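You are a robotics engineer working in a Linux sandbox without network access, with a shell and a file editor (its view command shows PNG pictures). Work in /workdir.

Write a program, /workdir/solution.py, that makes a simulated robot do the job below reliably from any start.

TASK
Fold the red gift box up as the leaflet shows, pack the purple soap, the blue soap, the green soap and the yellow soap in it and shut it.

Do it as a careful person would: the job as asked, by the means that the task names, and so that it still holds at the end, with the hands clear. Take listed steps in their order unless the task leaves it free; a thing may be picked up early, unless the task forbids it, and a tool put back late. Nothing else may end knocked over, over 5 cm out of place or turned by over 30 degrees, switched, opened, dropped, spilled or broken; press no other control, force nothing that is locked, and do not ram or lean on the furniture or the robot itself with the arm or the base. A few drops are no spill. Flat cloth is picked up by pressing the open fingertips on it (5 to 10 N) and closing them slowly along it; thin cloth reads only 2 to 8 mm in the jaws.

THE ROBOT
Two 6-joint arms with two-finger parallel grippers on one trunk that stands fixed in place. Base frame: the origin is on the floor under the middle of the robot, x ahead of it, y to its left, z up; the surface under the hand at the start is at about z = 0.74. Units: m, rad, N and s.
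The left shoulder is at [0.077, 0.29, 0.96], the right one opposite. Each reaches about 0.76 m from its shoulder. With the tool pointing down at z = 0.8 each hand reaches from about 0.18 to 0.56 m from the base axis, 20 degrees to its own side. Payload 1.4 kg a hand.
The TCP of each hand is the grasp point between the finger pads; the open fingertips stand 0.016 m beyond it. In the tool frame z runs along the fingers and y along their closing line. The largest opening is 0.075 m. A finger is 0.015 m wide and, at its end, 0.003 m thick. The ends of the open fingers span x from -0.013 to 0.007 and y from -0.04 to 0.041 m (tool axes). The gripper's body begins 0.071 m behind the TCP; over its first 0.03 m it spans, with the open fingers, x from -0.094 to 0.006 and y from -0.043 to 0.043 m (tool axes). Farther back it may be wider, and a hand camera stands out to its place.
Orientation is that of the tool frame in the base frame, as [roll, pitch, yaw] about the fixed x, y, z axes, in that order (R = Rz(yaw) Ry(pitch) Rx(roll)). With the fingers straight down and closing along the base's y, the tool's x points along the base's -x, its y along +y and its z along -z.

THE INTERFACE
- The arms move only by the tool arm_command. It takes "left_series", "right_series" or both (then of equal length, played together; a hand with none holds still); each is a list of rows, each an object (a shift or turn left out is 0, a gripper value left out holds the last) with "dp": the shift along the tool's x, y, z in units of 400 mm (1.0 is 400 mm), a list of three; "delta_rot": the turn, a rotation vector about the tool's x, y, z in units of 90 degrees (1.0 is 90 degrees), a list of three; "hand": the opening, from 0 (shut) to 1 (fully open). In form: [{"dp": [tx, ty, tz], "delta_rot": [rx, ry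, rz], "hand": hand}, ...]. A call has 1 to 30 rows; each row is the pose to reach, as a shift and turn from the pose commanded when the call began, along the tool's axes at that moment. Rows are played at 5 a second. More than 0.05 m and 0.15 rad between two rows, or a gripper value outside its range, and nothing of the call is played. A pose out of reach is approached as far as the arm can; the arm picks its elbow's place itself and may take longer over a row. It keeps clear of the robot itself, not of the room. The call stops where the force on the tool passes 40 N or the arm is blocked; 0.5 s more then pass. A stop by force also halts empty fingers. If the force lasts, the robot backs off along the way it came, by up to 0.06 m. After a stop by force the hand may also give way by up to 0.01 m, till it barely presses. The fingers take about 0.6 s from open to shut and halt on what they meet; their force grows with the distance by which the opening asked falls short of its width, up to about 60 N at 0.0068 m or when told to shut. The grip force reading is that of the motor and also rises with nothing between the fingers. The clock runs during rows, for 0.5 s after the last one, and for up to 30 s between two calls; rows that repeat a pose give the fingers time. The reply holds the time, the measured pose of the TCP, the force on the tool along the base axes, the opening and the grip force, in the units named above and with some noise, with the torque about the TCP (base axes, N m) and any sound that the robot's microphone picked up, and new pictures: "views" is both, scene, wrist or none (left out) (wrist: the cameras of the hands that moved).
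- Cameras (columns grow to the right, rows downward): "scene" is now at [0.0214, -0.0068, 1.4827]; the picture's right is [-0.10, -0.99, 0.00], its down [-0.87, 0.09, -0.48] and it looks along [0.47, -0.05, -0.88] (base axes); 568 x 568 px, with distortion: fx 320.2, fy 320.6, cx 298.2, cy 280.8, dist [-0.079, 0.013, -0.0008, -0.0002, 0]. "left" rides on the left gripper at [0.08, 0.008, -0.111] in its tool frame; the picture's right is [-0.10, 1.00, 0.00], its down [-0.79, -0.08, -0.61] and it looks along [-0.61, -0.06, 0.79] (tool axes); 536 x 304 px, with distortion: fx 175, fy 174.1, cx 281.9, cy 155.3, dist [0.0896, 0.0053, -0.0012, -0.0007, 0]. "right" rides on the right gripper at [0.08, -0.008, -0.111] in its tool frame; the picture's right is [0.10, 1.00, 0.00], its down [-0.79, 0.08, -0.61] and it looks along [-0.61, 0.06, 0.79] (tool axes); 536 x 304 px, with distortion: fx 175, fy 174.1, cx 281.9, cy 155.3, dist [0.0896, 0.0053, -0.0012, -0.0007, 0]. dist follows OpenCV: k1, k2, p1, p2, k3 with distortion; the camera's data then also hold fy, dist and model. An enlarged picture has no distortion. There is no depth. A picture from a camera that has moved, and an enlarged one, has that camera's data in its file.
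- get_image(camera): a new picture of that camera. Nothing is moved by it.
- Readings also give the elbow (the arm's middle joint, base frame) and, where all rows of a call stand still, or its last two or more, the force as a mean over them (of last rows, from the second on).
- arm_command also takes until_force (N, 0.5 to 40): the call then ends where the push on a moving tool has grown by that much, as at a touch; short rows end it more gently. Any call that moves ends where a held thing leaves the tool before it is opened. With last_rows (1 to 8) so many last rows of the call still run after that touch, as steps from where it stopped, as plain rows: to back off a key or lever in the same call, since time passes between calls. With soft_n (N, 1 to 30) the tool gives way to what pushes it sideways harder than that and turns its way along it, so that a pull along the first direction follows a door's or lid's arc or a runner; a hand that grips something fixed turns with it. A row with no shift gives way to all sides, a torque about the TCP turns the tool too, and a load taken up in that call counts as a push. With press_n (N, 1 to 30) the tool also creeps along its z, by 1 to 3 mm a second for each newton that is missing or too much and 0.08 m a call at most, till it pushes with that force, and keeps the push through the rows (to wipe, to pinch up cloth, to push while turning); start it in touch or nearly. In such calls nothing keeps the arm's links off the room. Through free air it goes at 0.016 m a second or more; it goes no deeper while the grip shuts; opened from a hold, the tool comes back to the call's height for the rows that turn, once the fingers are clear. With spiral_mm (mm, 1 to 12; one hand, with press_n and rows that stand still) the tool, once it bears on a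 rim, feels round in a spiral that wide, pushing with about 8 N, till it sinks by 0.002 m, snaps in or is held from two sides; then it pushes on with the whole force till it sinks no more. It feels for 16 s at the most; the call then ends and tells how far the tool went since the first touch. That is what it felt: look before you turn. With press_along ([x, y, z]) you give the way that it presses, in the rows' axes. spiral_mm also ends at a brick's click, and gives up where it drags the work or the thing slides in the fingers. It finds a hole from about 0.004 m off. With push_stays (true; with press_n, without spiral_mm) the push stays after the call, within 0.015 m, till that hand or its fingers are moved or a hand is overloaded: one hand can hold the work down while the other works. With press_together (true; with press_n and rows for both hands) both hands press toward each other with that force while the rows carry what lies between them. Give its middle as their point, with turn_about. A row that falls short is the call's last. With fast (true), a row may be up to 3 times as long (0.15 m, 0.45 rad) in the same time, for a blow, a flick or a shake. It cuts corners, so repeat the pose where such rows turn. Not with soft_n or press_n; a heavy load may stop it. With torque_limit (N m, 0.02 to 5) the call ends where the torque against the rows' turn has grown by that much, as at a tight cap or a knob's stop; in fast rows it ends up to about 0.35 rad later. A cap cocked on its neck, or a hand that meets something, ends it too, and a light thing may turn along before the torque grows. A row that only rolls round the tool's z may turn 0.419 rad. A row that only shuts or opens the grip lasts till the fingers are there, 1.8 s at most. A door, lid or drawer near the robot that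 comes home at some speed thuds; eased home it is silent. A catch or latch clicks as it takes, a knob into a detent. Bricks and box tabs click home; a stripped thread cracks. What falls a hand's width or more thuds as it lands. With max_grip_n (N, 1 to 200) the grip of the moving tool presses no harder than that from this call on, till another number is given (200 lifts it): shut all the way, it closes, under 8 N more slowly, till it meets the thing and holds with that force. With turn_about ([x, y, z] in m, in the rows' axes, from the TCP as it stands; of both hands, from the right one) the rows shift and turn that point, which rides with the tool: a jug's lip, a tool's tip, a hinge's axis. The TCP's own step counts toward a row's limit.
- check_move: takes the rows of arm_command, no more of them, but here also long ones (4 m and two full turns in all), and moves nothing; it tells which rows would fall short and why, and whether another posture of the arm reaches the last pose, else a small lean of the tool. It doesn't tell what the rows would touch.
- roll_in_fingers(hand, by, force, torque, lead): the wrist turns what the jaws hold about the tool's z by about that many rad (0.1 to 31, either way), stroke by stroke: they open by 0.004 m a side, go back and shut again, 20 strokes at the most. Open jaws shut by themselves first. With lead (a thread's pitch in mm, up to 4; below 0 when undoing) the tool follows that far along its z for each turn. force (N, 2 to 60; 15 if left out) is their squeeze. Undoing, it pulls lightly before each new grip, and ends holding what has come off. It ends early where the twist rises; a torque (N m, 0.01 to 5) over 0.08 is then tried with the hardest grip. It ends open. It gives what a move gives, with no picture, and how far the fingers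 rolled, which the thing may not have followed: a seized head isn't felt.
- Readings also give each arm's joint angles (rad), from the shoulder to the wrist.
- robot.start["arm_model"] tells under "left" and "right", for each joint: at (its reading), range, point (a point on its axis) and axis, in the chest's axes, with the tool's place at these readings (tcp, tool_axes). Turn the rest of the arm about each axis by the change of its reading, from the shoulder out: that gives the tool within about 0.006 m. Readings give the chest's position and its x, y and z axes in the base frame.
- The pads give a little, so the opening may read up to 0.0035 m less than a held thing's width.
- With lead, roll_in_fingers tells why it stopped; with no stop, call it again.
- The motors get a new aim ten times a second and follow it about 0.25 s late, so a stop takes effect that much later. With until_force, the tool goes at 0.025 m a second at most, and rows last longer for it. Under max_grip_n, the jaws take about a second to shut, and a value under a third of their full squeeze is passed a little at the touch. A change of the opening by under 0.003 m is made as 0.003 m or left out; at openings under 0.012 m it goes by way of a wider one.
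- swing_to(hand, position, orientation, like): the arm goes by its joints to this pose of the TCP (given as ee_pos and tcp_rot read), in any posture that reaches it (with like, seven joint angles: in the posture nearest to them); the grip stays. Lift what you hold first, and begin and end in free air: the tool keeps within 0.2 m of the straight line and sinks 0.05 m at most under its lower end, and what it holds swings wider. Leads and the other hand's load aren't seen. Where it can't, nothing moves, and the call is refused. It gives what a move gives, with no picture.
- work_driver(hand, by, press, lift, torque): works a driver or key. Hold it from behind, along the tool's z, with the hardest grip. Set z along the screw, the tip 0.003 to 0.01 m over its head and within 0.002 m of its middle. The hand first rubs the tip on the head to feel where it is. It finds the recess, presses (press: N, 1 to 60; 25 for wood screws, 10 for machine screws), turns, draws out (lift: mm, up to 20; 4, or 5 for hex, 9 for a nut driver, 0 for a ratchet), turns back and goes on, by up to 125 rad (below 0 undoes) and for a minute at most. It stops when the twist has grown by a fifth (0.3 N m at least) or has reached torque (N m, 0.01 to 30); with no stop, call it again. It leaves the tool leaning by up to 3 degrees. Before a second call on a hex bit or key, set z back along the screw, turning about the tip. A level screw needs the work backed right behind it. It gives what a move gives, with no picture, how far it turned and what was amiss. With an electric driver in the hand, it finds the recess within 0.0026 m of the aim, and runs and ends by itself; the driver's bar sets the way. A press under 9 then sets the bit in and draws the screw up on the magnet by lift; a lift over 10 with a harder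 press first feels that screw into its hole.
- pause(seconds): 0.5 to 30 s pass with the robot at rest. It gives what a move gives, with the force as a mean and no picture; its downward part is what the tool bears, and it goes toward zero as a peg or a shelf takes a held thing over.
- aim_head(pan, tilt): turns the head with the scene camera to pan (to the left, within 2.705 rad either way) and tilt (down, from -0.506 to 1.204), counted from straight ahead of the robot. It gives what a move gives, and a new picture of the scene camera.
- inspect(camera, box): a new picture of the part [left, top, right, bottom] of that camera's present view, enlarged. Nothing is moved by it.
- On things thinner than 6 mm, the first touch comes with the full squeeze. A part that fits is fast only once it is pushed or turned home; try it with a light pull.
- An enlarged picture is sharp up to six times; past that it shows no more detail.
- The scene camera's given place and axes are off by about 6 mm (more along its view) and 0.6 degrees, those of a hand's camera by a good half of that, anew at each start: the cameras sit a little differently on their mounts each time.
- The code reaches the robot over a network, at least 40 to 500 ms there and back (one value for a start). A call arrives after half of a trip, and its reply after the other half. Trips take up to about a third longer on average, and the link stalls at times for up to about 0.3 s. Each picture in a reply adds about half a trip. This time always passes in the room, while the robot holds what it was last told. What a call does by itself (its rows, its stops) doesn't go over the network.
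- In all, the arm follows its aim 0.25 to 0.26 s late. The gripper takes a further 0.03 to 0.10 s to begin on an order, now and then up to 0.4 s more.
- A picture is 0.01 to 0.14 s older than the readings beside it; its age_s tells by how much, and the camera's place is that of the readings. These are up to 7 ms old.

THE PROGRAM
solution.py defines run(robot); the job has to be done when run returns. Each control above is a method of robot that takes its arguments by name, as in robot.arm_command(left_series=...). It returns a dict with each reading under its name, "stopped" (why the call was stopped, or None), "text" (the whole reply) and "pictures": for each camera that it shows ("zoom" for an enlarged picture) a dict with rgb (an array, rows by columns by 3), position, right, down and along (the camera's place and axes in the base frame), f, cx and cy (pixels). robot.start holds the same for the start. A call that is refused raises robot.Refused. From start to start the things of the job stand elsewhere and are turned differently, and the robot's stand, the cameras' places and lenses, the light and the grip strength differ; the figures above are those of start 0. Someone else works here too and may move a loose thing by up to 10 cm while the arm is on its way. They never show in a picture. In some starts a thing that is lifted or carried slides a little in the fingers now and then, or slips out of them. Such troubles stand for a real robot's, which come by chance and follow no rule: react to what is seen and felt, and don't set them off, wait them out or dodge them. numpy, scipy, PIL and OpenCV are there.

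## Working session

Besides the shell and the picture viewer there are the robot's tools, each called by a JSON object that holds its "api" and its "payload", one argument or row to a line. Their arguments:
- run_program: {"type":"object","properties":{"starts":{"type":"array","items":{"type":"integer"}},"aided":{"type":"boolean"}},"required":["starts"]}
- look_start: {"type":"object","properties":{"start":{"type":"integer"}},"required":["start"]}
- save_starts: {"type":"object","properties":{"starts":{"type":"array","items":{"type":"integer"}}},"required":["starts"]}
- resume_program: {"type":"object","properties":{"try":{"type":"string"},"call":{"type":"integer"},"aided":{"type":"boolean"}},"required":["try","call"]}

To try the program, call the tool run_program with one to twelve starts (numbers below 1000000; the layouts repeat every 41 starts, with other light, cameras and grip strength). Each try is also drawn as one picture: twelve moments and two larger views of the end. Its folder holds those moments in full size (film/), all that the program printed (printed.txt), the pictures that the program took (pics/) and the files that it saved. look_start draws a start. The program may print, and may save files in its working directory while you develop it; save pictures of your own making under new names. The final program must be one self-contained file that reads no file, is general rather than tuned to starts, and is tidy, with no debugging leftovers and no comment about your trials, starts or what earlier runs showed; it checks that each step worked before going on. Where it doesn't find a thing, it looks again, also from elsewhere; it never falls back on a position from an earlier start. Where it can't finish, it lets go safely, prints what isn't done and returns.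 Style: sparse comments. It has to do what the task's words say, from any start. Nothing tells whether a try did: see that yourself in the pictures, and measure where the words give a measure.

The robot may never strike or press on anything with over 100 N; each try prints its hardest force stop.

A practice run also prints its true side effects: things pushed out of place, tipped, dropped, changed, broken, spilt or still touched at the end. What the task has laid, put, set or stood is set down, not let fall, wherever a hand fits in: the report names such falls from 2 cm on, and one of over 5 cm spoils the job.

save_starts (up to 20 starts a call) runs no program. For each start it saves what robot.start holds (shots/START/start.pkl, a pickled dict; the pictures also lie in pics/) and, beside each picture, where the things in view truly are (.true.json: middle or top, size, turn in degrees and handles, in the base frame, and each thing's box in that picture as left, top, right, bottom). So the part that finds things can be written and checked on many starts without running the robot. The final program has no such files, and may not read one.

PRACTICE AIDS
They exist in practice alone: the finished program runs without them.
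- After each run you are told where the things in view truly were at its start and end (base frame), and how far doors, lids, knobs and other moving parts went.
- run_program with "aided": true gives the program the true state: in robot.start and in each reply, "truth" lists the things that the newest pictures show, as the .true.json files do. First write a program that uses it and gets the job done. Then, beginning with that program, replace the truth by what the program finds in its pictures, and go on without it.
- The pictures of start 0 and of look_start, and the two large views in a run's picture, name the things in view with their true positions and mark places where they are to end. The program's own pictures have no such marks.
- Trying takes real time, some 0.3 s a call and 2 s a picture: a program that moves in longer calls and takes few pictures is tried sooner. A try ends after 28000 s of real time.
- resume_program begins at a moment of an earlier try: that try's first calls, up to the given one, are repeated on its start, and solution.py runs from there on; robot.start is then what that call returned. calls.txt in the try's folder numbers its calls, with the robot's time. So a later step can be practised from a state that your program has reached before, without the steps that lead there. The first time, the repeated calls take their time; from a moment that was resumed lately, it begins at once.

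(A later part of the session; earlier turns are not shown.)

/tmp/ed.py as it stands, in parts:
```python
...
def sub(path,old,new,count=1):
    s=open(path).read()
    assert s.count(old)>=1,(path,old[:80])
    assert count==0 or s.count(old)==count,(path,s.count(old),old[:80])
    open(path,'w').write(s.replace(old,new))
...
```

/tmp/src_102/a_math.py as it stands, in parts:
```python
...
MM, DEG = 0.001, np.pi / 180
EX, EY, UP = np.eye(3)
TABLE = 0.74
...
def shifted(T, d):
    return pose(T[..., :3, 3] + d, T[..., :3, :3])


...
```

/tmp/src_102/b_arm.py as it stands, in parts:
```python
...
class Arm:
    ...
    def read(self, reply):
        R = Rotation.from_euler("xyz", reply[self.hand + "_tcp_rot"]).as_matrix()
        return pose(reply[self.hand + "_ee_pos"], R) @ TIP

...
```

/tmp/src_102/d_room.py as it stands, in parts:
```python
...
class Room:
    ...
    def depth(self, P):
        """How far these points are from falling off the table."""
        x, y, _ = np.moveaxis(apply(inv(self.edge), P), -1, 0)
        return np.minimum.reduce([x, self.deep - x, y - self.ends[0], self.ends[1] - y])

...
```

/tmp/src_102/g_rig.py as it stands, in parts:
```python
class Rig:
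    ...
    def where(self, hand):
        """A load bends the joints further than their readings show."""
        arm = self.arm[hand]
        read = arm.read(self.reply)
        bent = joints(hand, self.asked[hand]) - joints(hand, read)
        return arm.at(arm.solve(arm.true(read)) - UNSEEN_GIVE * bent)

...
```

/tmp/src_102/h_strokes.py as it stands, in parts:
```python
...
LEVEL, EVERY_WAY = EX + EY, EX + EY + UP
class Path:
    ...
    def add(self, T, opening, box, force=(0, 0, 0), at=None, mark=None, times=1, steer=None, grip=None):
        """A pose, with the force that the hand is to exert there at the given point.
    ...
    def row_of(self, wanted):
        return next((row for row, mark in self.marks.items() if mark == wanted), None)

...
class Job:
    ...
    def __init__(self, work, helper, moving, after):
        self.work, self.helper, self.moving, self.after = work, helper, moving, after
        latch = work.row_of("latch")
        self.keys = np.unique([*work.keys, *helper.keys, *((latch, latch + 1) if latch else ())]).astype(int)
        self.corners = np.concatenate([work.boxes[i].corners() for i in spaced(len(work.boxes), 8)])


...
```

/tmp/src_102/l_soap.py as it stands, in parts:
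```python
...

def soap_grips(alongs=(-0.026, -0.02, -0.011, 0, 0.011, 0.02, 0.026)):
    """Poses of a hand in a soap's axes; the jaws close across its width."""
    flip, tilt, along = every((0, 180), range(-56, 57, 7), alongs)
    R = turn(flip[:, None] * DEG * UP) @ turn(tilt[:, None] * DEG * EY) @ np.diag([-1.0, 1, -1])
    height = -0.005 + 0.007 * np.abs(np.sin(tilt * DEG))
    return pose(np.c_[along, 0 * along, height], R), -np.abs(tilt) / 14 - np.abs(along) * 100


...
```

```bash
cd /workdir && cat src/j_eyes.py src/i_plan.py
```

```text
def view_of(rig, camera, picture=None):
    picture = picture or rig.call("get_image", camera=camera)["pictures"][camera]
    T = rig.arm[camera].camera(rig.arm[camera].read(rig.reply)) if camera in SIDE else camera_pose(picture) @ rig.skew
    return View(picture, T, rig.white[camera], rig.balls()).cover(*rig.room.leaflet)


def close_view(rig, P):
    """An enlarged picture of these points from the head's camera."""
    pixels = rig.scene.project(P)
    low, high = pixels.min(0), pixels.max(0)
    half = np.clip((high - low).max() / 2 + 18, 48, rig.scene.size.min() / 2)
    middle = np.clip((low + high) / 2, half, rig.scene.size - half)
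    reply = rig.call("inspect", camera="scene", box=np.r_[middle - half, middle + half].astype(int).tolist())
    return view_of(rig, "scene", reply["pictures"]["zoom"])


def survey(rig):
    """Finds the blank, the table and the leaflet, and sets the head's camera right by the blank."""
    for hand in SIDE:
        for way in (rig.posture(hand)[0], -1.4):
            rig.travel(hand, rig.arm[hand].at([way, -0.45, 1.8, 1.42, np.pi / 2, 0]))
    pan, tilt = rig.robot.start["head pan, tilt"]
    for swing in (0, 0.45, -0.45, 0.9, -0.9):
        if swing:
            rig.call("aim_head", pan=pan + swing, tilt=tilt)
        rig.scene = view_of(rig, "scene")
        match = red_in(rig.scene)
        box = fit_box(match, search_box(rig.scene, Box(HOME), np.arange(72) * 5 * DEG), {}, (8, 4, 2, 1))
        if match.misfit(match.drawings(box)) < 0.3:
            break
    else:
        raise Failed("the red gift box is not to be seen")
    view = close_view(rig, box.corners())
    rig.skew = inv(view.T) @ fit_camera(view, box, 0.008, 0.01, (4, 2, 1, 1))[0]
    rig.box, rig.scene.T, room = box, rig.scene.T @ rig.skew, rig.room
    foot = find_leaflet(rig.scene, box, room, find_table(rig.scene, box, room))
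    room.leaflet = [leaflet_block(foot, 0.02)]
    # The table stands in a corner of the room; its right end may be out of sight.
    right = min(room.ends[0] - 0.05, room.ends[1] - 1.29)
    room.fixtures = [leaflet_block(foot, 0.2), (room.edge @ pose([room.deep + 0.1, 0, 0]), np.array([0.1, 2, 2])),
                     (room.edge @ pose([0, right - 0.1, 0]), np.array([2, 0.1, 2]))]


def see_box(rig, earlier=()):
    """Looks where the box is now, and how the panels stand whose earlier angles are given."""
    known = rig.box
    for swing in (3, 9, 36, 36):
        rig.stand_aside()
        before = rig.box
        framed = np.r_[before.corners(), before.but(earlier).corners()]
        view = close_view(rig, framed).cover(*rig.room.soap_blocks())
        rig.last_look = framed, view.red + 1 - view.free
        box, misfit = find_box(view, before, earlier)
        if misfit > 0.45:
            box = search_box(view_of(rig, "scene"), known, np.arange(-swing, swing + 1) * 5 * DEG)
            earlier = {**{name: known.angles[name] for name in ("back", "lid") if known.angles["lid"] > 3}, **dict(earlier)}
        rig.note(box)
        if misfit <= 0.45 and np.abs(gap(before.T, box.T)[:2]).max() < 0.025:
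            return
    if misfit > 0.45:
        raise Failed("the box is not to be seen as it should stand")


def box_still_there(rig):
    """Whether no red shows where the last look at the box found none."""
    framed, red = rig.last_look
    new = (close_view(rig, framed).red > 0.8) & (cv2.dilate(np.float32(red), np.ones((5, 5))) < 0.3)
    return cv2.morphologyEx(np.uint8(new), cv2.MORPH_OPEN, np.ones((3, 3))).sum() < 150


def views_of_soaps(rig, missing):
    """Views that may show the missing soaps: where they were last, the whole table, and then from the hands."""
    room = rig.room
    if room.soaps:
        yield close_view(rig, np.concatenate([block_points(T, SOAP) for T in room.soaps.values()]))
    unseen = PLAN[::8, ::8].reshape(-1, 3)
    unseen = unseen[(room.depth(unseen) > 0) & (distances(unseen, room.fixtures) > 0.02)]
    for hand in (None, "left", "right", "left", "right"):
        if hand:
            spots = np.array([room.soaps[name][:3, 3] for name in missing if name in room.soaps] or unseen)
            poses, share = looks_at(rig, hand, spots, [0.35, 0, TABLE + 0.17], [0.25, 0.5, 0.06])
            if not len(poses) or not rig.travel(hand, poses[np.argmax(share + rig.rng.uniform(0, 0.2, len(share)))], JAWS):
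                continue
            yield view_of(rig, hand)
            rig.stand_aside(hand)
        view = view_of(rig, "scene")
        spots = [T[:3, 3] for T, _ in (find_soap(view, name, rig.box, room) for name in missing) if T is not None]
        if spots:
            yield close_view(rig, np.concatenate([block_points(pose(p), SOAP) for p in spots]))


def see_soaps(rig):
    missing, best = set(HUES), {}
    for count, view in enumerate(views_of_soaps(rig, missing)):
        for name in sorted(missing):
            T, misfit = find_soap(view, name, rig.box, rig.room)
            if misfit < best.get(name, np.inf):
                rig.room.soaps[name], best[name] = T, misfit
            if best.get(name, np.inf) < 0.12 + 0.3 * count:
                missing.remove(name)
        if not missing:
            break
    if missing - set(best):
        raise Failed(f"the {min(missing - set(best))} soap is not to be seen")


def look(rig, earlier=()):
    see_box(rig, earlier)
    if not rig.inside() or rig.box.angles["back"] + rig.box.angles["lid"] < 85:
        see_soaps(rig)


def soap_offset(rig, name, hand):
    """The small move that takes the soap from where it was seen to where the hand's camera has it; or None."""
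    T, view = rig.room.soaps[name], view_of(rig, hand)
    if view.at(view.toward(T[:3, 3], rig.box).free, block_points(T, SOAP / 2, 4)[None]).mean() < 0.4:
        return np.eye(4)
    seen, misfit = find_soap(view, name, rig.box, rig.room, T[:3, 3])
    if seen is None or np.linalg.norm(gap(T, seen)[:2]) > 0.022:
        return None
    # The picture doesn't tell how far off the hand is along the line of sight.
    d, sight = gap(T, seen), unit(T[:3, 3] - view.T[:3, 3])
    shift = d[:3] - (d[:3] @ sight) * sight
    return shifted(slid(T, [0, 0, wrap(d[5], np.pi)]), shift) @ inv(T) if misfit < 0.12 else np.eye(4)


def looks_at(rig, hand, P, middle, spread):
    """Free poses of a hand over the table, and the share of these points that its camera takes in from each."""
    view, P = view_of(rig, hand), P[spaced(len(P), 60)]
    poses = pose(middle + rig.rng.uniform(-1, 1, (2500, 3)) * spread, leaning(rig.rng, 2500, 50))
    poses = poses[rig.merit(hand, poses, JAWS) > 20]
    eyes = poses @ rig.arm[hand].mount
    pixels = np.array([view.project(P, T) for T in eyes]).reshape(len(poses), len(P), 2)
    fingers = (pixels[..., 1] > 130) & (np.abs(pixels[..., 0] - 280) < 140)
    sights = P + np.linspace(0.1, 1, 10)[:, None, None, None] * (eyes[:, None, :3, 3] - P)
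    clear = distances(sights, ROBOT_BLOCKS + rig.room.leaflet).min(0) > 0.01
    return poses, (view.inside(pixels) & clear & ~fingers).mean(1)


def viewpoints(rig, hand, count):
    """Postures as unlike each other as can be from which the hand's camera sees much of the blank."""
    poses, share = looks_at(rig, hand, rim_of(rig.box), rig.box.point(0, 0, 120), [0.16, 0.2, 0.05])
    poses = poses[share > min(0.45, 0.7 * share.max())]
    Q = rig.arm[hand].solve(poses)
    chosen = [np.argmin(np.abs(Q - rig.posture(hand)).max(1))]
    while len(chosen) < count:
        chosen.append(np.argmax(np.linalg.norm((Q[:, None] - Q[chosen]) * [2, 2, 1, 1, 1, 0.6], axis=-1).min(1)))
    tour = chosen[:1]
    while len(tour) < len(set(chosen)):
        tour.append(min(set(chosen) - set(tour), key=lambda k: np.abs(Q[k] - Q[tour[-1]]).max()))
    return poses[tour]


def calibrate(rig, hand):
    """Learns an arm's errors from how its camera sees the blank."""
    arm = rig.arm[hand]
    for enough in (7, 6, 5, 4):
        for T in viewpoints(rig, hand, 10):
            rig.travel(hand, T, JAWS)
            view = view_of(rig, hand).cover(*rig.room.soap_blocks())
            seen, doubt = fit_camera(view, rig.box, 0.015, 0.06, (16, 16, 8, 8, 4, 2))
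            if doubt < 0.002:
                arm.learn(arm.read(rig.reply), seen)
        rig.stand_aside(hand)
        if not box_still_there(rig):
            arm.views, arm.errors = [], 0 * arm.errors
            look(rig)
        elif len(arm.views) >= enough:
            return
    raise Failed(f"the {hand} hand's camera does not show the blank well")
AMPLE, GOOD = 15, 5
BULK = np.r_[N_FINGERS - 4, N_FINGERS + np.array([1, 7, 9, 10]), N_HAND + np.array([0, 2, 4, 6])]


def loads_at(place, loads):
    return np.concatenate([loads[..., :3] @ place[:3, :3].T, loads[..., 3:] @ place[:3, :3].T], -1)


def in_reach(rig, hand, path, place, steps):
    """The ways of a path that the hand can reach: their numbers, merits, postures and postures to ask for."""
    arm = rig.arm[hand]
    poses = place @ path.poses[:, steps]
    q = arm.solve(poses)
    off_edge = np.where(poses[..., 2, 3] < TABLE + 0.012, rig.room.depth(poses[..., :3, 3]) / MM - 8, 99)
    merit = np.minimum(path.spare, np.minimum(leeway(arm.asked(q)), off_edge).min(1))
    ways = np.flatnonzero(merit > 0)
    q = q[ways]
    asked = q + give(hand, q, loads_at(place, path.loads[ways][:, steps]))
    strain = np.linalg.norm((arm.at(asked) - poses[ways])[..., :3, 3], axis=-1)
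    # A tightly folded arm reads its force badly.
    unfolded = np.where(path.loads[ways][:, steps, 2] < -10, (2.7 - q[..., 2]) * 25, 99)
    ease = np.minimum.reduce([leeway(arm.asked(asked)), (0.095 - strain) * 500, unfolded])
    return ways, np.minimum(merit[ways], ease.min(1)), q, asked


def in_the_clear(rig, hand, path, place, steps, most, soaps, moving=()):
    """The best of those ways, rated also for what the arm might run into, with their spheres."""
    ways, merit, q, asked = in_reach(rig, hand, path, place, steps)
    wrist = links(hand, q)[0] @ np.r_[WRIST, 1]
    near = np.minimum(distances(wrist[..., :3], rig.room.fixtures + ROBOT_BLOCKS).min(1) / MM - 40, merit)
    best = np.argsort(-np.minimum(near, AMPLE) - 0.3 * path.liking[ways])[:most]
    best = best[near[best] > 0]
    ways, merit = ways[best], merit[best]
    true, asked = (spheres(hand, p[best], path.openings[steps]) for p in (q, asked))
    spare = np.minimum.reduce([rig.room.off_fixtures(true), off_itself(true), off_itself(asked) + 0.003])
    if soaps:
        spare = np.minimum(spare, 2 * off_things(true, soaps, False))
    for i, step in enumerate(steps):
        arm = true[:, i, N_HAND:] - place[:3, 3]
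        blocks = [TOP] + path.boxes[step].blocks(moving)
        spare[:, i] = np.minimum(spare[:, i], (distances(arm @ place[:3, :3], blocks) - LINK_RADII - 0.008).min(-1))
    merit = np.minimum(merit, spare.min(1) / MM)
    return tuple(v[merit > 0] for v in (ways, merit, true, asked))


def box_fits(room, corners, place):
    """Millimetres between the box and the fixtures, or by which it is safely on the table."""
    clear = distances(apply(place, corners), room.fixtures + ROBOT_BLOCKS[1:]).min() / MM
    return min(clear, room.depth(place[:3, 3]) / MM - 75)


def best_pair(liking, merit, arms, i, j, rounds):
    """Of the pairs of ways i and j, the best once the room between the arms is counted in."""
    (true_a, asked_a), (true_b, asked_b) = arms
    merit = np.minimum(merit, apart(asked_a[:, :, BULK][i], RADII[BULK], asked_b[:, :, BULK][j], RADII[BULK]).min(1) / MM - 11)
    order = np.argsort(-(merit + liking))
    order, best = order[merit[order] > 0], (-9, 0)
    for k in np.array_split(order[:20 * rounds], rounds):
        if not len(k) or merit[k[0]] + liking[k[0]] < best[0] + 1:
            break
        for P, Q, margin in ((true_a, true_b, 8), (asked_a, asked_b, 5)):
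            merit[k] = np.minimum(merit[k], apart(P[i[k]], RADII, Q[j[k]], RADII).min(1) / MM - margin)
        best = max(best, max(zip(np.where(merit[k] > 0, merit[k] + liking[k], -9), k)))
    return best


def best_way(rig, job, place, soaps=(), thorough=False):
    """Score, working hand, and the numbers of its way and of the helper's."""
    best = (-9, None, 0, 0)
    limit = min(AMPLE, box_fits(rig.room, job.corners, place))
    steps = np.union1d(spaced(len(job.work.boxes), 24), job.keys) if thorough else job.keys
    care = 3 if thorough else 1
    for hand in SIDE if limit > 0 else ():
        a, merit_a, *arm_a = in_the_clear(rig, hand, job.work, place, steps, 30 * care, soaps, job.moving)
        if not len(a) or (np.minimum(merit_a, limit) + job.work.liking[a]).max() < best[0]:
            continue
        b, merit_b, *arm_b = in_the_clear(rig, OTHER[hand], job.helper, place, steps, 80 * care, soaps)
        i, j = np.nonzero(np.abs(job.work.line[a, None] - job.helper.line[b]) < 0.025)
        liking = job.work.liking[a[i]] + job.helper.liking[b[j]]
        merit = np.minimum(np.minimum(merit_a[i], merit_b[j]), limit)
        keep = np.argsort(-(merit + liking))[:900 * care]
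        i, j = i[keep], j[keep]
        score, k = best_pair(liking[keep], merit[keep], (arm_a, arm_b), i, j, 4 * care ** 2)
        if score > best[0]:
            best = (score, hand, a[i[k]], b[j[k]])
    return best


def places_around(room, box, turnable):
    """Places for the box on a grid over the table, and what it costs to get there."""
    start = apply(inv(room.edge), box.T[:3, 3])
    square = np.arctan2(-room.edge[1, 0], -room.edge[0, 0])
    yaws = square + np.r_[-135, -112, -90, np.arange(-45, 46, 11.25)] * DEG if turnable else [box.yaw]
    depth, along, yaw = every(np.arange(0.095, 0.31, 0.025), start[1] + np.arange(-8, 9) * 0.045, yaws)
    places = pose(apply(room.edge, np.c_[depth, along, 0 * depth]) * [1, 1, 0], turn(yaw[:, None] * UP))
    cost = np.hypot(depth - start[0], along - start[1]) / 0.06 + np.abs(wrap(yaw - box.yaw)) / 0.5
    cost += 15 * turnable * (np.abs(wrap(yaw - square)) > 1)
    near = np.linalg.norm(places[:, :2, 3] - [0.25, 0], axis=1) < 0.48
    return places[near], cost[near]


def find_place(rig, jobs, box, soaps=()):
    """The value of the place that suits the next job and as many as can be of those after it, and that place."""
    places, cost = places_around(rig.room, box, can_turn(box))
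    value = np.full(len(places), -99.0)
    for k in np.argsort(cost):
        if cost[k] > 10 + 3 * min(len(jobs) - 1, 3) - value.max():
            break
        if way_for_box(rig.room, box, places[k], soaps)[1] < 0.003:
            continue
        score = best_way(rig, jobs[0], places[k], soaps)[0]
        value[k] = min(score, 10) - cost[k] - 20 * (score < 0)
        for job in jobs[1:4] if score > 4 and value[k] + 9 > value.max() else ():
            if best_way(rig, job, places[k], soaps)[0] < GOOD + 1:
                break
            value[k] += 3
    best = (-99, None)
    for k in np.argsort(-value)[:12]:
        if value[k] < max(best[0], -25):
            break
        quick, sure = (min(best_way(rig, jobs[0], places[k], soaps, thorough)[0], 10) for thorough in (False, True))
        if sure > 0 and value[k] + sure - quick > best[0]:
            best = (value[k] + sure - quick, places[k])
    return best


def can_turn(box):
    return any(55 < box.angles[name] < 110 for name in ("side+", "side-"))
```

```bash
cd /workdir && cat dev/ck.py dev/t80.py dev/ed.py dev/obs.py dev/j.sh && cat src/g_rig.py
```

```text
# rig in the state of a checkpoint, on the dry robot
_n=__name__; __name__='x'; exec(open('/workdir/dev/dry.py').read()); __name__=_n
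REAL={name: make for make, names in STAGES for name in names}
def from_ck(run,call=None):
    fs=glob.glob(f'/workdir/runs/{run}/ck*.pkl'); f=max(fs,key=lambda f:int(f.split('ck')[-1][:-4])) if call is None else f'/workdir/runs/{run}/ck{call}.pkl'
    global N; N=int(run.split('start')[1])%41
    d=pickle.load(open(f,'rb')); b=Bot(N); s=Rig(b)
    for h in SIDE: s.arm[h].__dict__.update(d['arm'][h])
    s.room.__dict__.update(d.pop('room')); s.box=Box(*d.pop('box')); d.pop('arm'); s.scene=View.__new__(View); s.scene.__dict__.update(d.pop('scene')); s.__dict__.update(d)
    for h in SIDE:
        T=s.asked[h]@inv(TIP); b.r[h+'_ee_pos']=T[:3,3]; b.r[h+'_tcp_rot']=Rotation.from_matrix(T[:3,:3]).as_euler('xyz')
    s.reply=b.r; return s
def exy(s,T): return '%.0f,%.0f,%.0f'%(*(apply(inv(s.room.edge),T[:3,3])[:2]*1e3),wrap(np.arctan2(T[1,0],T[0,0])-np.arctan2(s.room.edge[1,0],s.room.edge[0,0])-np.pi)/DEG)
exec(open('/workdir/dev/ck.py').read())
HUES=['purple','blue','green','yellow']
ck=sorted(int(f.split('ck')[-1][:-4]) for f in glob.glob('/workdir/runs/102_start184/ck*.pkl'))
s=from_ck('102_start184',ck[4]); s.stand_aside()
name='purple'; T=s.room.soaps[name]; print(T[:3,3],[np.linalg.norm(T[:2,3]-[0.06,0.3*k]) for k in(1,-1)], {h:s.arm[h].errors[:6].round(3) for h in SIDE})
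for hand in SIDE:
    grips,lk=soap_grips(); starts,_=stances(T,(0,-11,11)); P=(starts[:,None]@grips).reshape(-1,4,4)
    q=s.arm[hand].solve(P); lee=leeway(s.arm[hand].asked(q)); S=spheres(hand,q,0.07); fx=s.room.off_fixtures(S)/MM; th=off_things(S,[TOP],True)/MM
    k=np.argmax(np.minimum(lee,th)); print(hand,'grip',lee[k].round(1),th[k].round(1),fx[k].round(1))
    for ang in (-45,-15,0,15,45):
        sh=unit([0.06-T[0,3],0.3*SIDE[hand]-T[1,3],0]); way=turn(ang*DEG*UP)@sh; P=hooks(T,way,s.rng)
        q=s.arm[hand].solve(P); lee=leeway(s.arm[hand].asked(q)); S=spheres(hand,q,0); fx=s.room.off_fixtures(S)/MM; th=off_things(S,[TOP],False)/MM
        m=np.minimum.reduce([lee,th]); k=np.argmax(m); k2=np.argmax(np.minimum(m,fx)); w=np.argmin(distances(S[k2],s.room.fixtures)-RADII)
        print(hand,ang,len(P),'lee,top,fix,lean',*['%.1f'%v[k] for v in(lee,th,fx,lean_of(P))],'|',*['%.1f'%v[k2] for v in(lee,th,fx,lean_of(P))],w-N_HAND)
import re,sys
def sub(path,old,new,count=1):
    s=open(path).read()
    assert s.count(old)>=1,(path,old[:80])
    assert count==0 or s.count(old)==count,(path,s.count(old),old[:80])
    open(path,'w').write(s.replace(old,new))
def cut(path,start,end,new):
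    s=open(path).read(); i=s.index(start); j=s.index(end,i+1) if end else len(s)
    open(path,'w').write(s[:i]+new+s[j:])
exec(open('/workdir/dev/lay.py').read().split("if __name__")[0])
NAMES={'right side':'side+','left side':'side-','right front ear':'front ear+','left front ear':'front ear-','right back ear':'back ear+','left back ear':'back ear-','front wall':'front','wall top':'rim','inner wall':'inner','back wall':'back','lid':'lid','right lid wing':'wing+','left lid wing':'wing-','lid flap':'flap'}
short=lambda n:n.replace('front ear','fe').replace('back ear','be')
def obs(run):
    O=pickle.load(open(glob.glob(f'/workdir/runs/{run}/obs.pkl')[0],'rb'))
    for o in O:
        o['pic']['rgb']=cv2.imdecode(np.frombuffer(o['pic']['png'],np.uint8),1)[:,:,::-1].copy()
        T={t['name'][13:] or 'box':t for t in o['truth'] or [] if t['name'].startswith('red')}; o['A']={NAMES[k]:v['now'] for k,v in T.items() if k in NAMES}
        o['T']=lying(*T['box']['centre'][:2],T['box']['yaw']*DEG) if 'box' in T else None
    return O
def sheet(ims,cols,w,path='/workdir/pics/m.png'):
    ims=[cv2.resize(np.uint8(im),(w,int(im.shape[0]*w/im.shape[1])),interpolation=cv2.INTER_AREA) for im in ims]; h=max(i.shape[0] for i in ims); ims=[np.pad(i,((0,h-i.shape[0]),(0,0),(0,0))) for i in ims]
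    ims+=[0*ims[0]]*(-len(ims)%cols); cv2.imwrite(path,np.vstack([np.hstack(ims[i:i+cols]) for i in range(0,len(ims),cols)])[:,:,::-1])
j () 
{ 
    awk -v pat="job $2" -v k=$3 '$0 ~ pat {c++} c==k {print; if ($1=="box") exit}' runs/$1/log.txt | sed 's/ x\[0 0 0\]//; s/ L\[0 0 0\]//; s/^ *//; s/  */ /g; s/(the readings.*//; s/front [0-9/]* rim [0-9/]* inner [0-9/]* //' | cut -c1-${4:-150}
}
class Rig:
    """Moves the hands to true poses and keeps them clear of the room."""

    def __init__(self, robot):
        self.robot, self.reply = robot, robot.start
        self.arm = {hand: Arm(hand, robot.start) for hand in SIDE}
        self.asked = {hand: self.arm[hand].read(robot.start) for hand in SIDE}
        self.opening = {hand: robot.start[hand + "_opening"] for hand in SIDE}
        self.trim = {hand: np.zeros(3) for hand in SIDE}
        self.room, self.box, self.clicks = Room(), None, 0
        self.white = {camera: white_of(picture) for camera, picture in robot.start["pictures"].items()}
        self.scene, self.skew, self.last_look = None, np.eye(4), None
        self.rng = np.random.default_rng(0)

    def call(self, name, **arguments):
        reply = getattr(self.robot, name)(**arguments)
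        if "left_ee_pos" in reply:
            self.reply = reply
        self.clicks += reply["text"].count("click")
        return reply

    def tell_anew(self):
        """A stop leaves both arms with aims of their own; this makes the readings their aims."""
        for hand in SIDE:
            position, orientation, like = ([float(v) for v in self.reply[hand + name]]
                                           for name in ("_ee_pos", "_tcp_rot", "_joint angles"))
            self.asked[hand] = self.arm[hand].read(self.reply)
            with contextlib.suppress(self.robot.Refused):
                self.call("swing_to", hand=hand, position=position, orientation=orientation, like=like)

    def inside(self):
        return [name for name, T in self.room.soaps.items() if in_tray(self.box, T)]

    def note(self, box):
        """Notes how the box stands now; the soaps in it have gone along."""
        for name in self.inside():
            self.room.soaps[name] = box.T @ inv(self.box.T) @ self.room.soaps[name]
        self.box = box

    def where(self, hand):
        """A load bends the joints further than their readings show."""
        arm = self.arm[hand]
        read = arm.read(self.reply)
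        bent = joints(hand, self.asked[hand]) - joints(hand, read)
        return arm.at(arm.solve(arm.true(read)) - UNSEEN_GIVE * bent)

    def aim(self, hand):
        return shifted(self.arm[hand].true(self.asked[hand]), -self.trim[hand])

    def posture(self, hand):
        return self.arm[hand].solve(self.where(hand))

    def width(self, hand):
        return self.reply[hand + "_opening"]

    def body(self, hand):
        return spheres(hand, self.posture(hand), self.width(hand))

    def balls(self):
        return np.concatenate([np.c_[self.body(hand), RADII] for hand in SIDE])

    def loaded(self, hand, T, force, torque=(0, 0, 0)):
        """The pose to ask for so that the soft arm, standing at T, exerts this force and torque."""
        q = self.arm[hand].solve(T)
        return self.arm[hand].at(q + give(hand, q, np.concatenate(np.broadcast_arrays(force, torque), -1)))

    def force_for(self, hand, T, shift):
        """The change of force that moves the fingertips so far."""
        return np.linalg.solve((self.loaded(hand, T, 0.1 * np.eye(3)) - self.loaded(hand, T, 0 * UP))[:, :3, 3], 0.1 * shift)

    def rows(self, hand, steps):
        start, out = self.asked[hand] @ inv(TIP), []
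        for T, opening in steps:
            step = inv(start) @ T @ inv(TIP)
            out.append({"dp": (step[:3, 3] / 0.4).tolist(), "delta_rot": (rotvec(step) / (np.pi / 2)).tolist(),
                        "hand": float(np.clip(opening / JAWS, 0, 1))})
        return out

    def play(self, paths, **options):
        """Plays lists of poses, or of (pose, opening), for one hand or both. Tells whether all went through."""
        steps = {hand: [(self.asked[hand], self.opening[hand])] for hand in paths}
        for row in zip(*paths.values()):
            goals = {hand: item if isinstance(item, tuple) else (item, steps[hand][-1][1])
                     for hand, item in zip(paths, row)}
            ways = {hand: gap(steps[hand][-1][0], self.arm[hand].order(shifted(T, self.trim[hand])))
                    for hand, (T, _) in goals.items()}
            n = int(max(max(np.linalg.norm(d[:3]) / 0.046, np.linalg.norm(d[3:]) / 0.145) for d in ways.values())) + 1
            for hand, d in ways.items():
                steps[hand] += [(nudged(steps[hand][-1][0], d * (i + 1) / n), goals[hand][1]) for i in range(n)]
        first, count, tries = 1, max(map(len, steps.values())), 0
        while first < count:
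            part = {hand: rows[first:first + 30] for hand, rows in steps.items()}
            leads = {hand: between(self.asked[hand], part[hand][0][0], 0.047, 0.147) for hand in steps}
            extra = max(map(len, leads.values())) - 1
            for hand in steps:
                lead = [leads[hand][min(i, len(leads[hand]) - 1)] for i in range(extra)]
                part[hand] = ([(T, part[hand][0][1]) for T in lead] + part[hand])[:30]
            reply = self.call("arm_command", **{h + "_series": self.rows(h, part[h]) for h in steps}, **options)
            for hand in steps:
                self.asked[hand], self.opening[hand] = part[hand][-1]
            if not (reply["stopped"] or re.search("out of reach|now the measured", reply["text"])):
                first += 30 - extra
                continue
            steps = {hand: steps.get(hand) or [(self.asked[hand], self.opening[hand])] * count for hand in SIDE}
            self.tell_anew()
            # A panel that leaves the fingers ends the call, too.
            slip = re.search(r"row (\d+) [^\n]*held thing left", reply["text"])
            if not slip or tries == 4:
                return False
            first, tries = first + max(0, int(slip[1]) - 1 - extra), tries + 1
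        return True

    def move(self, hand, T, opening=None, step=0.04, rest=0, **options):
        opening = self.opening[hand] if opening is None else opening
        path = between(self.aim(hand), T, step, min(step * 5, 0.14)) + [T] * rest
        return self.play({hand: [(T, opening) for T in path]}, **options)

    def merit(self, hand, poses, opening, box=None, alone=False, without=(), touching=False):
        """Millimetres of room to spare for each pose."""
        q = self.arm[hand].solve(poses)
        merit = leeway(self.arm[hand].asked(q))
        able = merit > 0
        if not able.any():
            return merit
        others = [] if alone else [self.body(OTHER[hand])]
        spare = self.room.clearance(spheres(hand, q[able], opening), box or self.box, others, without, touching)
        merit[able] = np.minimum(merit[able], spare / MM)
        return merit

    def travel(self, hand, T, opening=None):
        """Goes to T by a clear way, and notes how far the arm sags there."""
        opening = self.opening[hand] if opening is None else opening
        arm, other = self.arm[hand], self.body(OTHER[hand])
        widest, ends = max(opening, self.width(hand)), (self.aim(hand), T)
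        things = (self.box.blocks() if self.box else []) + self.room.soap_blocks()

        def spare(q):
            P = spheres(hand, q, widest)
            ahead = dot(P[:, N_HAND + 2] - P[:, -1], unit(P[:, -1] - [0.06, 0.3 * SIDE[hand], 0.96]))
            return np.minimum.reduce([self.room.clearance(P, None, [other]), 0.55 * off_things(P, things, False), ahead - 0.06])

        def shaft(T):
            """Postures straight up from T, as far as that gains room."""
            q = arm.solve(shifted(T, np.arange(0, 0.075, 0.01)[:, None] * UP))
            room = np.minimum(spare(q), 0.02)
            usable = np.cumprod((room > np.maximum.accumulate(room) - 0.001) & (leeway(arm.asked(q)) > 2))
            top = np.argmax((room - room[0] - 0.0003 * np.arange(len(q))) * usable)
            return list(q[np.unique([0, top // 2, top])])

        up, down = (shaft(T) if np.linalg.norm(gap(*ends)) > 0.06 else [arm.solve(T)] for T in ends)
        for margin in (0.02, 0.011, 0.005, 0.0):
            way = find_way(up[-1], down[-1], spare, margin, self.rng)
            if way:
                break
        else:
            raise Failed(f"there is no clear way for the {hand} hand")
        way = up[:-1] + way + down[-2::-1]
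        self.trim[hand] *= UP
        arrived = self.play({hand: [(pose, opening) for pose in poses_along(arm, way, 0.045)]})
        if arrived:
            self.trim[hand] = np.clip(self.trim[hand] + (T - self.where(hand))[:3, 3], -0.012, 0.012) * UP
        return arrived

    def stand_aside(self, *hands):
        """Takes the hands where they hide least of the work from the head's camera."""
        sights = np.concatenate([self.box.corners()] + [np.tile(T[:3, 3], (5, 1)) for T in self.room.soaps.values()])
        for hand in hands or sorted(SIDE, key=lambda hand: -self.where(hand)[2, 3]):
            way, reach, z = every(np.arange(-10, 100, 15) * DEG, (0.16, 0.22, 0.28), (0.95, 1.02, 1.09))
            out = np.c_[np.cos(way), SIDE[hand] * np.sin(way), 0 * way]
            poses = pose([0.06, 0.3 * SIDE[hand], 0] + out * reach[:, None] + UP * z[:, None], frame(-UP, -out))
            q = self.arm[hand].solve(poses)
            hides = [hidden(self.scene.T[:3, 3], sights, np.c_[P, RADII + 0.03]).mean() for P in spheres(hand, q, JAWS)]
            merit = self.merit(hand, poses, JAWS)
            value = np.minimum(merit, 15) - 200 * (merit < 2) - 100 * np.array(hides) - 9 * (np.abs(way) < 0.3)
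            best = np.argmax(value - 4 * np.abs(q - self.posture(hand)).max(1))
            if np.abs(q[best] - self.posture(hand)).max() > 0.1:
                self.travel(hand, poses[best])

    def back_off(self, *hands):
        """Lets go and lifts the hands straight up from wherever they have got to."""
        for hand in hands:
            T = self.where(hand)
            opening = min(JAWS, self.width(hand) + 0.012) if self.width(hand) > 0.002 else 0
            self.play({hand: [(T, opening)] * 3 + [shifted(backed(T, d), 2 * d * UP) for d in (0.005, 0.012, 0.02)]},
                      max_grip_n=200)
```

```bash
cd /workdir && sed -n 265,312p src/h_strokes.py && cat src/e_camera.py
```

```text
def fold_wing(box, name, rng):
    def moment(angle):
        return np.interp(angle, [25, 60, 160, 172], [0.22, 0.12, 0.2, 0.35])

    alongs = np.sign(FLAT[name][1, 1]) * np.array([-8, 14, 36])
    work = lever(box, [name], 40, rising(box.angles[name], 172), moment, LEANS, alongs, rng, 7)
    return Job(work, pin(work, (-45, 190), (45, 275), 17, rng, box.frames[name][:3, 1], 46), [name], {name: 96})


def fold_flap(box, name, rng):
    def moment(angle):
        return np.interp(angle, [25, 60], [0.22, 0.12])

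    work = lever(box, [name], 38.8, rising(box.angles[name], 122), moment, LEANS, (-30, 0, 30), rng, 4)
    return Job(work, pin(work, (-50, 145), (50, 240), 17, rng, -EX), [name], {name: 68})


def raise_front(box, name, rng):
    names = ["front", "rim", "inner"]
    now = np.array([box.angles[n] for n in names])
    way = np.array([(0, 0, 0), (1, 1, 1), (2, 2, 2), (4, 4, 4), (8, 8, 7), (12, 13, 10), (18, 20, 12), (27, 26, 12),
                    (42, 30, 11), (57, 32, 10), (72, 32, 10), (84, 32, 10)])
    way = list(way + np.linspace(1, 0, len(way))[:, None] * (now if now @ [2, 1, 1] > 9 else [0, 7, 4]))
    work = lever(box, names, 44.6, way, lambda angle: 0.12, ((15, 0), (8, 0), (8, -15)), (-18, 0, 18), rng, 4)
    return Job(work, pin(work, (-42, -10), (42, 70), 17, rng), names, {"front": 40, "rim": 6, "inner": 13})


LATCHED = {"front": 89.4, "rim": 85, "inner": 95, "front ear+": 90, "front ear-": 90, "side+": 89, "side-": 89}
# Three angles, how far from its crease the inner wall is touched, the opening and the push.
ROLL = [(0, 0, 0, 34, 60, 0), (64, 0, 0, 34, 60, 1), (86, 4, 30, 34, 60, 2), (88, 6, 56, 33, 60, 3),
        (88, 8, 78, 33, 60, 3.5), (88, 10, 94, 33, 58, 4), (88, 11, 108, 34, 55, 4), (88, 12, 120, 35, 48, 4),
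        (89, 15, 128, 36, 42, 4), (90, 22, 130, 37, 35, 4), (90, 32, 130, 37, 28, 4)]


def curled(box):
    return box.angles["rim"] + box.angles["inner"] > 80


def roll_front(box, name, rng):
    """The inner finger rolls the wall's top over the ears; then both fingers take the double wall."""
    names = ["front", "rim", "inner"]
    flip, lean, tilt, along = every((1, -1), (-8, 0, 10), TILTS, (-46, -23, 0, 23, 46))
    path = Path(-np.abs(lean) / 8 - np.interp(np.abs(tilt), [0, 20, 30, 40], [0, 1.2, 5, 9]))
    now = np.minimum([box.angles[n] for n in names], [82, 46, 70])
    way = ROLL
    if curled(box):
HUES = {"purple": -57, "blue": -140, "green": 128, "yellow": 78}


def camera_pose(picture):
    R = Rotation.from_matrix(np.c_[picture["right"], picture["down"], picture["along"]]).as_matrix()
    return pose(picture["position"], R)


def white_of(picture):
    """The colour in which a camera shows the walls and the floor, which are grey."""
    pixels = picture["rgb"][::4, ::4].reshape(-1, 3) + 4.0
    pixels = pixels[(pixels.sum(1) > np.percentile(pixels.sum(1), 50)) & (pixels.max(1) < 254)]
    tint = np.log(pixels / pixels[:, 1:2])
    tint = tint[np.abs(tint - np.median(tint, 0)).max(1) < 0.08]
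    return np.exp(np.median(tint, 0)) if len(tint) else np.ones(3)


def fill(canvas, polygons, value):
    cv2.fillPoly(canvas, np.int32(np.clip(polygons, -9000, 9000) * 16 + 0.5), value, shift=4)


def fill_hull(canvas, pixels, value):
    fill(canvas, cv2.convexHull(np.float32(pixels))[None, :, 0], value)


def block_points(T, half, count=2):
    return apply(T, every(*[np.linspace(-1, 1, count)] * 3).T * half)


class View:
    """A picture with the pose that its camera is believed to have, and what the robot leaves free of it."""

    def __init__(self, picture, T, white, balls=()):
        self.T = T
        self.f = np.array([picture["f"], picture.get("fy", picture["f"])])
        self.centre = np.array([picture["cx"], picture["cy"]])
        self.dist = np.zeros(5) if picture.get("dist") is None else np.array(picture["dist"], float)
        self.rgb = np.float32((cv2.GaussianBlur(np.float32(picture["rgb"]), (0, 0), 0.6) + 3) / white)
        self.size = np.array(self.rgb.shape[1::-1])
        black = cv2.morphologyEx(np.uint8((self.rgb.max(-1) < 70) & (np.abs(self.tints) < 0.35).all(-1)), cv2.MORPH_OPEN, np.ones((5, 5)))
        self.free = 1 - cv2.dilate(black, np.ones((5, 5)))
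        around = np.arange(12)[:, None] * np.pi / 6
        for *middle, radius in balls:
            ray, radius = middle - T[:3, 3], radius + 0.004
            if ray @ T[:3, 2] > 0.01 and ray @ ray > 1.5 * radius ** 2:
                x, y, _ = frame(ray, T[:3, 0]).T * radius / np.sqrt(1 - radius ** 2 / (ray @ ray))
                fill_hull(self.free, self.project(middle + x * np.cos(around) + y * np.sin(around)), 0)
        self.cover((shifted(PLATE[0], 0.028 * UP), PLATE[1] - [0.005, 0.005, 0.035]), *MOUNTS)

    def canvas(self):
        return np.zeros(self.size[::-1], np.uint8)

    def cover(self, *blocks):
        for block in blocks:
            P = block_points(*block, 9)
            P = P[(P - self.T[:3, 3]) @ self.T[:3, 2] > 0.02]
            if len(P):
                fill_hull(self.free, self.project(P), 0)
        return self

    def toward(self, point, box):
        """This view with the panels covered that stand before the point."""
        view = copy.copy(self)
        view.free = self.free.copy()
        return view.cover(*[(T, half) for T, half in box.blocks() if np.prod(apply(inv(T), [self.T[:3, 3], point])[:, 2]) < 0])

    def project(self, P, T=None):
        T = self.T if T is None else T
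        local = (np.asarray(P, float) - T[:3, 3]) @ T[:3, :3]
        x, y = np.moveaxis(local[..., :2] / np.maximum(local[..., 2:], 0.004), -1, 0)
        k1, k2, p1, p2, k3 = self.dist
        r2 = np.minimum(x * x + y * y, 4)
        s = 1 + r2 * (k1 + r2 * (k2 + r2 * k3))
        return np.stack([x * s + 2 * p1 * x * y + p2 * (r2 + 2 * x * x),
                         y * s + p1 * (r2 + 2 * y * y) + 2 * p2 * x * y], -1) * self.f + self.centre

    def on_plane(self, pixels, z):
        xy = (np.asarray(pixels, float).reshape(-1, 1, 2) - self.centre) / self.f
        xy = cv2.undistortPoints(xy, np.eye(3), self.dist)[:, 0]
        rays = np.c_[xy, np.ones(len(xy))] @ self.T[:3, :3].T
        return self.T[:3, 3] + rays * ((z - self.T[2, 3]) / np.minimum(rays[:, 2:], -1e-3))

    def at(self, image, P):
        """What an image of this view holds at a grid of points; 0 where they aren't seen."""
        return cv2.remap(np.float32(image * self.free), np.float32(self.project(P)), None, cv2.INTER_LINEAR)

    @cached_property
    def tints(self):
        return np.log(self.rgb[..., :2] / self.rgb[..., 1:])

    @cached_property
    def red(self):
        """How surely each pixel shows the card's red face. Thin lines, as of a cut edge, count double."""
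        pale = np.exp(-self.tints[..., 0])
        pale = 2 * pale - cv2.morphologyEx(pale, cv2.MORPH_OPEN, np.ones((7, 7)))
        return np.clip((0.74 - pale) / 0.28, 0, 1) * (self.tints[..., 1] > -0.45)

    def coloured(self, name):
        strengths = self.tints @ np.array([(np.cos(hue * DEG), np.sin(hue * DEG)) for hue in (HUES[name], 10, *HUES.values())]).T
        return (strengths[..., 0] >= np.maximum(0.5, strengths.max(-1))) & (self.rgb.max(-1) > 35)

    def inside(self, pixels):
        return ((pixels > 0) & (pixels < self.size - 1)).all(-1)

    def shape(self, P):
        canvas = self.canvas()
        fill_hull(canvas, self.project(P), 255)
        return canvas


def hidden(eye, P, balls):
    middles = balls[:, :3] - eye
    return (dot(middles, middles)[:, None] - (middles @ unit(P - eye).T) ** 2 < balls[:, 3:] ** 2).any(0)
```

```bash
cd /workdir && diff /tmp/src_100/h_strokes.py src/h_strokes.py; cat dev/edge_stats.py | head -30; ls runs/102_start195 runs/102_start188 | head -120 | tr '\n' ' '
```

```text
158,161c158,161
<     outside = shifted(T, 0.007 * out)
<     path.add(shifted(outside, 0.04 * UP + 0.008 * out), opening, box, times=1 if path.poses else 3)
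<     path.add(shifted(outside, 0.012 * UP + 0.002 * out), opening, box)
<     path.add(shifted(outside, 0.005 * UP), opening, box, steer=EVERY_WAY)
---
>     outside = shifted(T, 0.011 * out)
>     path.add(shifted(outside, 0.04 * UP + 0.004 * out), opening, box, times=1 if path.poses else 3)
>     path.add(shifted(outside, 0.017 * UP), opening, box)
>     path.add(shifted(outside, 0.01 * UP), opening, box, steer=EVERY_WAY)
172a173
>     path.liking -= np.interp(np.abs(tilt), [10, 20, 30, 40], [0, 1, 3, 5])
427c428
<     return Job(work, pin(work, (-50, -55), (50, 40), 14, rng, -EX), ["lid", "flap"], {"lid": 31, "back": 2})
---
>     return Job(work, pin(work, (-50, -55), (50, 40), 18, rng, -EX), ["lid", "flap"], {"lid": 31, "back": 2})
import re,sys,glob,numpy as np
for r in sys.argv[1:]:
  O=[]
  for f in sorted(glob.glob(f'/workdir/runs/{r}*/log.txt')):
    L=open(f).read().split('\n'); pos=''
    for i,l in enumerate(L):
        m=re.match(r'  box \d+ (\S+)',l)
        if m: pos=list(map(float,m[1].split(',')))
        m=re.match(r'  job (side\+|wing\+|flap|lid|front) (\w+) z .*? p \[(.*?)\].* from (-?\d+)',l)
        if not m: continue
        n=m[1]; px,py=map(float,m[3].split()); x,y={'side+':(139.7,py),'wing+':(127,py),'flap':(px,336.5),'lid':(px,336.5),'front':(px,-186)}[n]
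        d=pos[0]-x*np.cos(np.radians(pos[2]))+y*np.sin(np.radians(pos[2]))
        nx=next((x for x in L[i+1:] if x.startswith('  box')),''); a=re.search(re.escape(n)+r' (-?\d+)',nx); a=int(a[1]) if a else 0
        if n[-1]=='+' and int(m[4])<30: O.append((d,'%.0f:%s%s%s>%d%s'%(d,f.split('start')[1].split('/')[0],n[0],m[4],a,'' if a>50 else '*')))
  print(r,' '.join(o[1] for o in sorted(O)))
runs/102_start188: calls.txt ck105.pkl ck129.pkl ck141.pkl ck153.pkl ck168.pkl ck178.pkl ck189.pkl ck215.pkl ck245.pkl ck275.pkl ck295.pkl ck323.pkl ck348.pkl ck385.pkl ck402.pkl ck407.pkl ck424.pkl ck429.pkl ck464.pkl ck502.pkl ck521.pkl ck526.pkl ck543.pkl ck576.pkl ck602.pkl ck636.pkl ck65.pkl ck666.pkl ck676.pkl ck694.pkl ck705.pkl ck708.pkl ck719.pkl ck732.pkl ck760.pkl ck765.pkl ck770.pkl ck775.pkl ck78.pkl ck780.pkl ck785.pkl ck790.pkl ck795.pkl ck800.pkl ck818.pkl ck829.pkl ck90.pkl ck98.pkl film film.png log.txt obs.pkl pics printed.txt solution.py  runs/102_start195: calls.txt ck106.pkl ck116.pkl ck139.pkl ck165.pkl ck200.pkl ck216.pkl ck221.pkl ck236.pkl ck241.pkl ck271.pkl ck309.pkl ck326.pkl ck331.pkl ck346.pkl ck371.pkl ck403.pkl ck417.pkl ck450.pkl ck485.pkl ck515.pkl ck525.pkl ck541.pkl ck552.pkl ck557.pkl ck570.pkl ck583.pkl ck59.pkl ck596.pkl ck601.pkl ck606.pkl ck611.pkl ck616.pkl ck621.pkl ck626.pkl ck631.pkl ck636.pkl ck641.pkl ck646.pkl ck651.pkl ck656.pkl ck661.pkl ck96.pkl film film.png log.txt obs.pkl pics printed.txt solution.py 
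```

```bash
cd /workdir && cat > /tmp/e1.py <<'EOF'
exec(open('/workdir/dev/ed.py').read())
sub('src/h_strokes.py','''    outside = shifted(T, 0.011 * out)
    path.add(shifted(outside, 0.04 * UP + 0.004 * out), opening, box, times=1 if path.poses else 3)
    path.add(shifted(outside, 0.017 * UP), opening, box)
    path.add(shifted(outside, 0.01 * UP), opening, box, steer=EVERY_WAY)
''','''    outside = shifted(T, 0.007 * out)
    path.add(shifted(outside, 0.04 * UP + 0.008 * out), opening, box, times=1 if path.poses else 3)
    path.add(shifted(outside, 0.012 * UP + 0.002 * out), opening, box)
    path.add(shifted(outside, 0.005 * UP), opening, box, steer=EVERY_WAY)
''')
sub('src/h_strokes.py','''        latch = work.row_of("latch")
        self.keys = np.unique([*work.keys, *helper.keys, *((latch, latch + 1) if latch else ())]).astype(int)
''','''        latch, table = work.row_of("latch"), work.row_of("table")
        marked = [latch, latch + 1] if latch else [table - 1] if table else []
        self.keys = np.unique([*work.keys, *helper.keys, *marked]).astype(int)
''')
sub('src/i_plan.py','''    off_edge = np.where(poses[..., 2, 3] < TABLE + 0.012, rig.room.depth(poses[..., :3, 3]) / MM - 8, 99)
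''','''    middle, *tips = (rig.room.depth(poses[..., :3, 3] + side * poses[..., :3, 1] * path.openings[steps, None] / 2) / MM
                     for side in (0, 1, -1))
    off_edge = np.where(poses[..., 2, 3] < TABLE + 0.012, np.minimum(middle - 8, np.maximum(np.min(tips, 0) + 3, 4)), 99)
''')
sub('src/l_soap.py','''def soap_grips(alongs=(-0.026, -0.02, -0.011, 0, 0.011, 0.02, 0.026)):''','''def soap_grips(alongs=(-0.032, -0.026, -0.02, -0.011, 0, 0.011, 0.02, 0.026, 0.032)):''')
sub('src/l_soap.py','''-np.abs(tilt) / 14 - np.abs(along) * 100
''','''-np.abs(tilt) / 14 - np.interp(np.abs(along), [0, 0.026, 0.032], [0, 2.6, 11])
''')
EOF
python /tmp/e1.py && grep -n "def depth" -A8 src/d_room.py && cat dev/dry.py | head -40 && export OMP_NUM_THREADS=1 OPENBLAS_NUM_THREADS=1 && python dev/t80.py 2>&1 | grep -v "^left" | head -12; grep -n "" runs/102_start184/log.txt | cut -c1-220 | sed -n 1,200p | grep -i "soap\|carry\|draw\|FAIL\|plan" | head -30
```

```text
50:    def depth(self, P):
51-        """How far these points are from falling off the table."""
52-        x, y, _ = np.moveaxis(apply(inv(self.edge), P), -1, 0)
53-        return np.minimum.reduce([x, self.deep - x, y - self.ends[0], self.ends[1] - y])
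54-
55-    def soap_blocks(self, without=()):
56-        return [(T, SOAP / 2) for name, T in self.soaps.items() if name not in without]
57-
58-    def off_fixtures(self, P):
# kinematic dry run of the whole program: python dev/dry.py STARTS...
exec(open('/workdir/dev/fake.py').read())
import time,traceback
short=lambda n:n.replace('front ear','fe').replace('back ear','be')
class Bot:
    class Refused(Exception): pass
    def __init__(s,n): s.start=start(n); s.r={k:v for k,v in s.start.items() if k!='pictures'}; s.rows=0; s.calls=0
    def swing_to(s,**k): return dict(s.r,stopped=None,text='')
    def arm_command(s,**k):
        r=dict(s.r,stopped=None,text="click" if k.get("max_grip_n")==200 else "",heard=""); s.calls+=1
        for h in SIDE:
            S=k.get(h+'_series')
            if not S: continue
            assert 1<=len(S)<=30
            T0=pose(r[h+'_ee_pos'],Rotation.from_euler('xyz',r[h+'_tcp_rot']).as_matrix()); last=T0
            for row in S:
                T=T0@pose(np.array(row['dp'])*0.4,turn(np.array(row['delta_rot'])*np.pi/2)); d=gap(last,T); last=T
                assert np.linalg.norm(d[:3])<=0.05 and np.linalg.norm(d[3:])<=0.15,d
                if leeway(joints(h,T@TIP))<-4: OUT.append('REACH!')
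            r[h+'_ee_pos']=T[:3,3]; r[h+'_tcp_rot']=Rotation.from_matrix(T[:3,:3]).as_euler('xyz'); w=S[-1]['hand']*JAWS; r[h+'_opening']=0.044 if abs(w-SHUT_ON_SOAP)<1e-6 and CARRY else w
        s.rows+=len(k.get('left_series') or k['right_series']); s.r=r; return r
CARRY=False; OUT=[]
def survey(rig):
    f=fake(N); rig.room=f.room; rig.box=f.box; rig.scene=view_of(rig,"scene",rig.robot.start["pictures"]["scene"]); rig.stand_aside()
def calibrate(rig,hand): pass
HUES=range(4)
def see_box(rig,names=()): rig.stand_aside()
def see_soaps(rig): pass
def box_still_there(rig): return True
def soap_offset(rig,name,hand): return np.eye(4)
def edge_xy(rig,p): return '%.0f,%.0f'%tuple((apply(inv(rig.room.edge),p)[:2]-[0,apply(inv(rig.room.edge),LAY[N%41]['T'][:3,3])[1]])*1e3)
def wrap_(name,f):
    old=globals()[name]
    def g(*a,**k):
        global CARRY
        OUT.append(f(*a,**k)); CARRY=name=='carry'; return old(*a,**k)
    globals()[name]=g
import os; V=os.environ.get('V')
wrap_('perform',lambda rig,job,h,a,b:(short(list(job.after)[0])+h[0].upper()) if V else 'shut' if 'flap' in job.after and 'lid' in job.after else job.moving[0][0])
wrap_('tow_box',lambda rig,g:'tow[%s]'%edge_xy(rig,g[:3,3]) if V else 'T'); wrap_('drag_box',lambda rig,g:'drag[%s]'%edge_xy(rig,g[:3,3]))
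[ 0.735 -0.051  0.75 ] [np.float64(0.7605911333543198), np.float64(0.7192611335172395)] {'left': array([-0.011,  0.005, -0.002,  0.02 ,  0.001,  0.041]), 'right': array([-0.004, -0.01 ,  0.015, -0.047, -0.02 ,  0.027])}
right grip 1.2 10.4 35.4
right -45 985 lee,top,fix,lean -1.7 20.2 16.7 54.5 | -1.7 20.2 16.7 54.5 -3
right -15 979 lee,top,fix,lean -1.7 20.0 8.8 58.9 | -1.7 20.0 8.8 58.9 -7
right 0 1026 lee,top,fix,lean -1.7 17.5 32.5 55.1 | -1.7 17.5 32.5 55.1 -14
right 15 1051 lee,top,fix,lean -1.7 17.5 25.6 52.4 | -1.7 17.5 25.6 52.4 -13
right 45 1024 lee,top,fix,lean 0.0 -1.7 21.3 63.7 | 0.0 -1.7 21.3 63.7 -7
3:  soap blue 66,494,-100 moved 1000 err [-0. -2.  0.] -0 []
4:  soap green 177,424,-82 moved 1000 err [-1. -2.  0.] -0 []
5:  soap purple 352,487,-106 moved 1000 err [-1. -2.  0.] 0 []
6:  soap yellow 157,536,-72 moved 1000 err [-1. -2.  0.] -0 []
11:plan [('side+', '160,144,1'), ('side-', '160,144,1'), ('fe+', '160,144,1'), ('fe-', '120,99,11'), ('front', '145,144,11'), ('inner', '145,144,11'), ('be-', '145,144,11'), ('be+', '95,414,11'), ('wing+', '95,414,11'), 
12:CK 62 carry t=514 clock=104
14:  carry blue left 66,494,-100 -> 42,554,-119 leans 14 14 tip 0
18:CK 72 carry t=555 clock=151
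20:  carry green left 176,424,-82 -> 42,674,-135 leans 30 28 tip 0
22:  soap green 49,677,-133 moved 8 err [-0. -1.  0.] 0 []
25:  draw left [-80.   3.   0.] lean 40
33:  soap yellow 92,485,-71 moved 8 err [-2. -2.  0.] -0 []
34:## draw(83)
35:CK 93 carry t=611 clock=195
37:  carry yellow left 92,485,-71 -> 242,454,-162 leans 42 42 tip 0
39:  soap yellow 247,451,17 moved 6 err [-1. -2.  0.] -1 []
```

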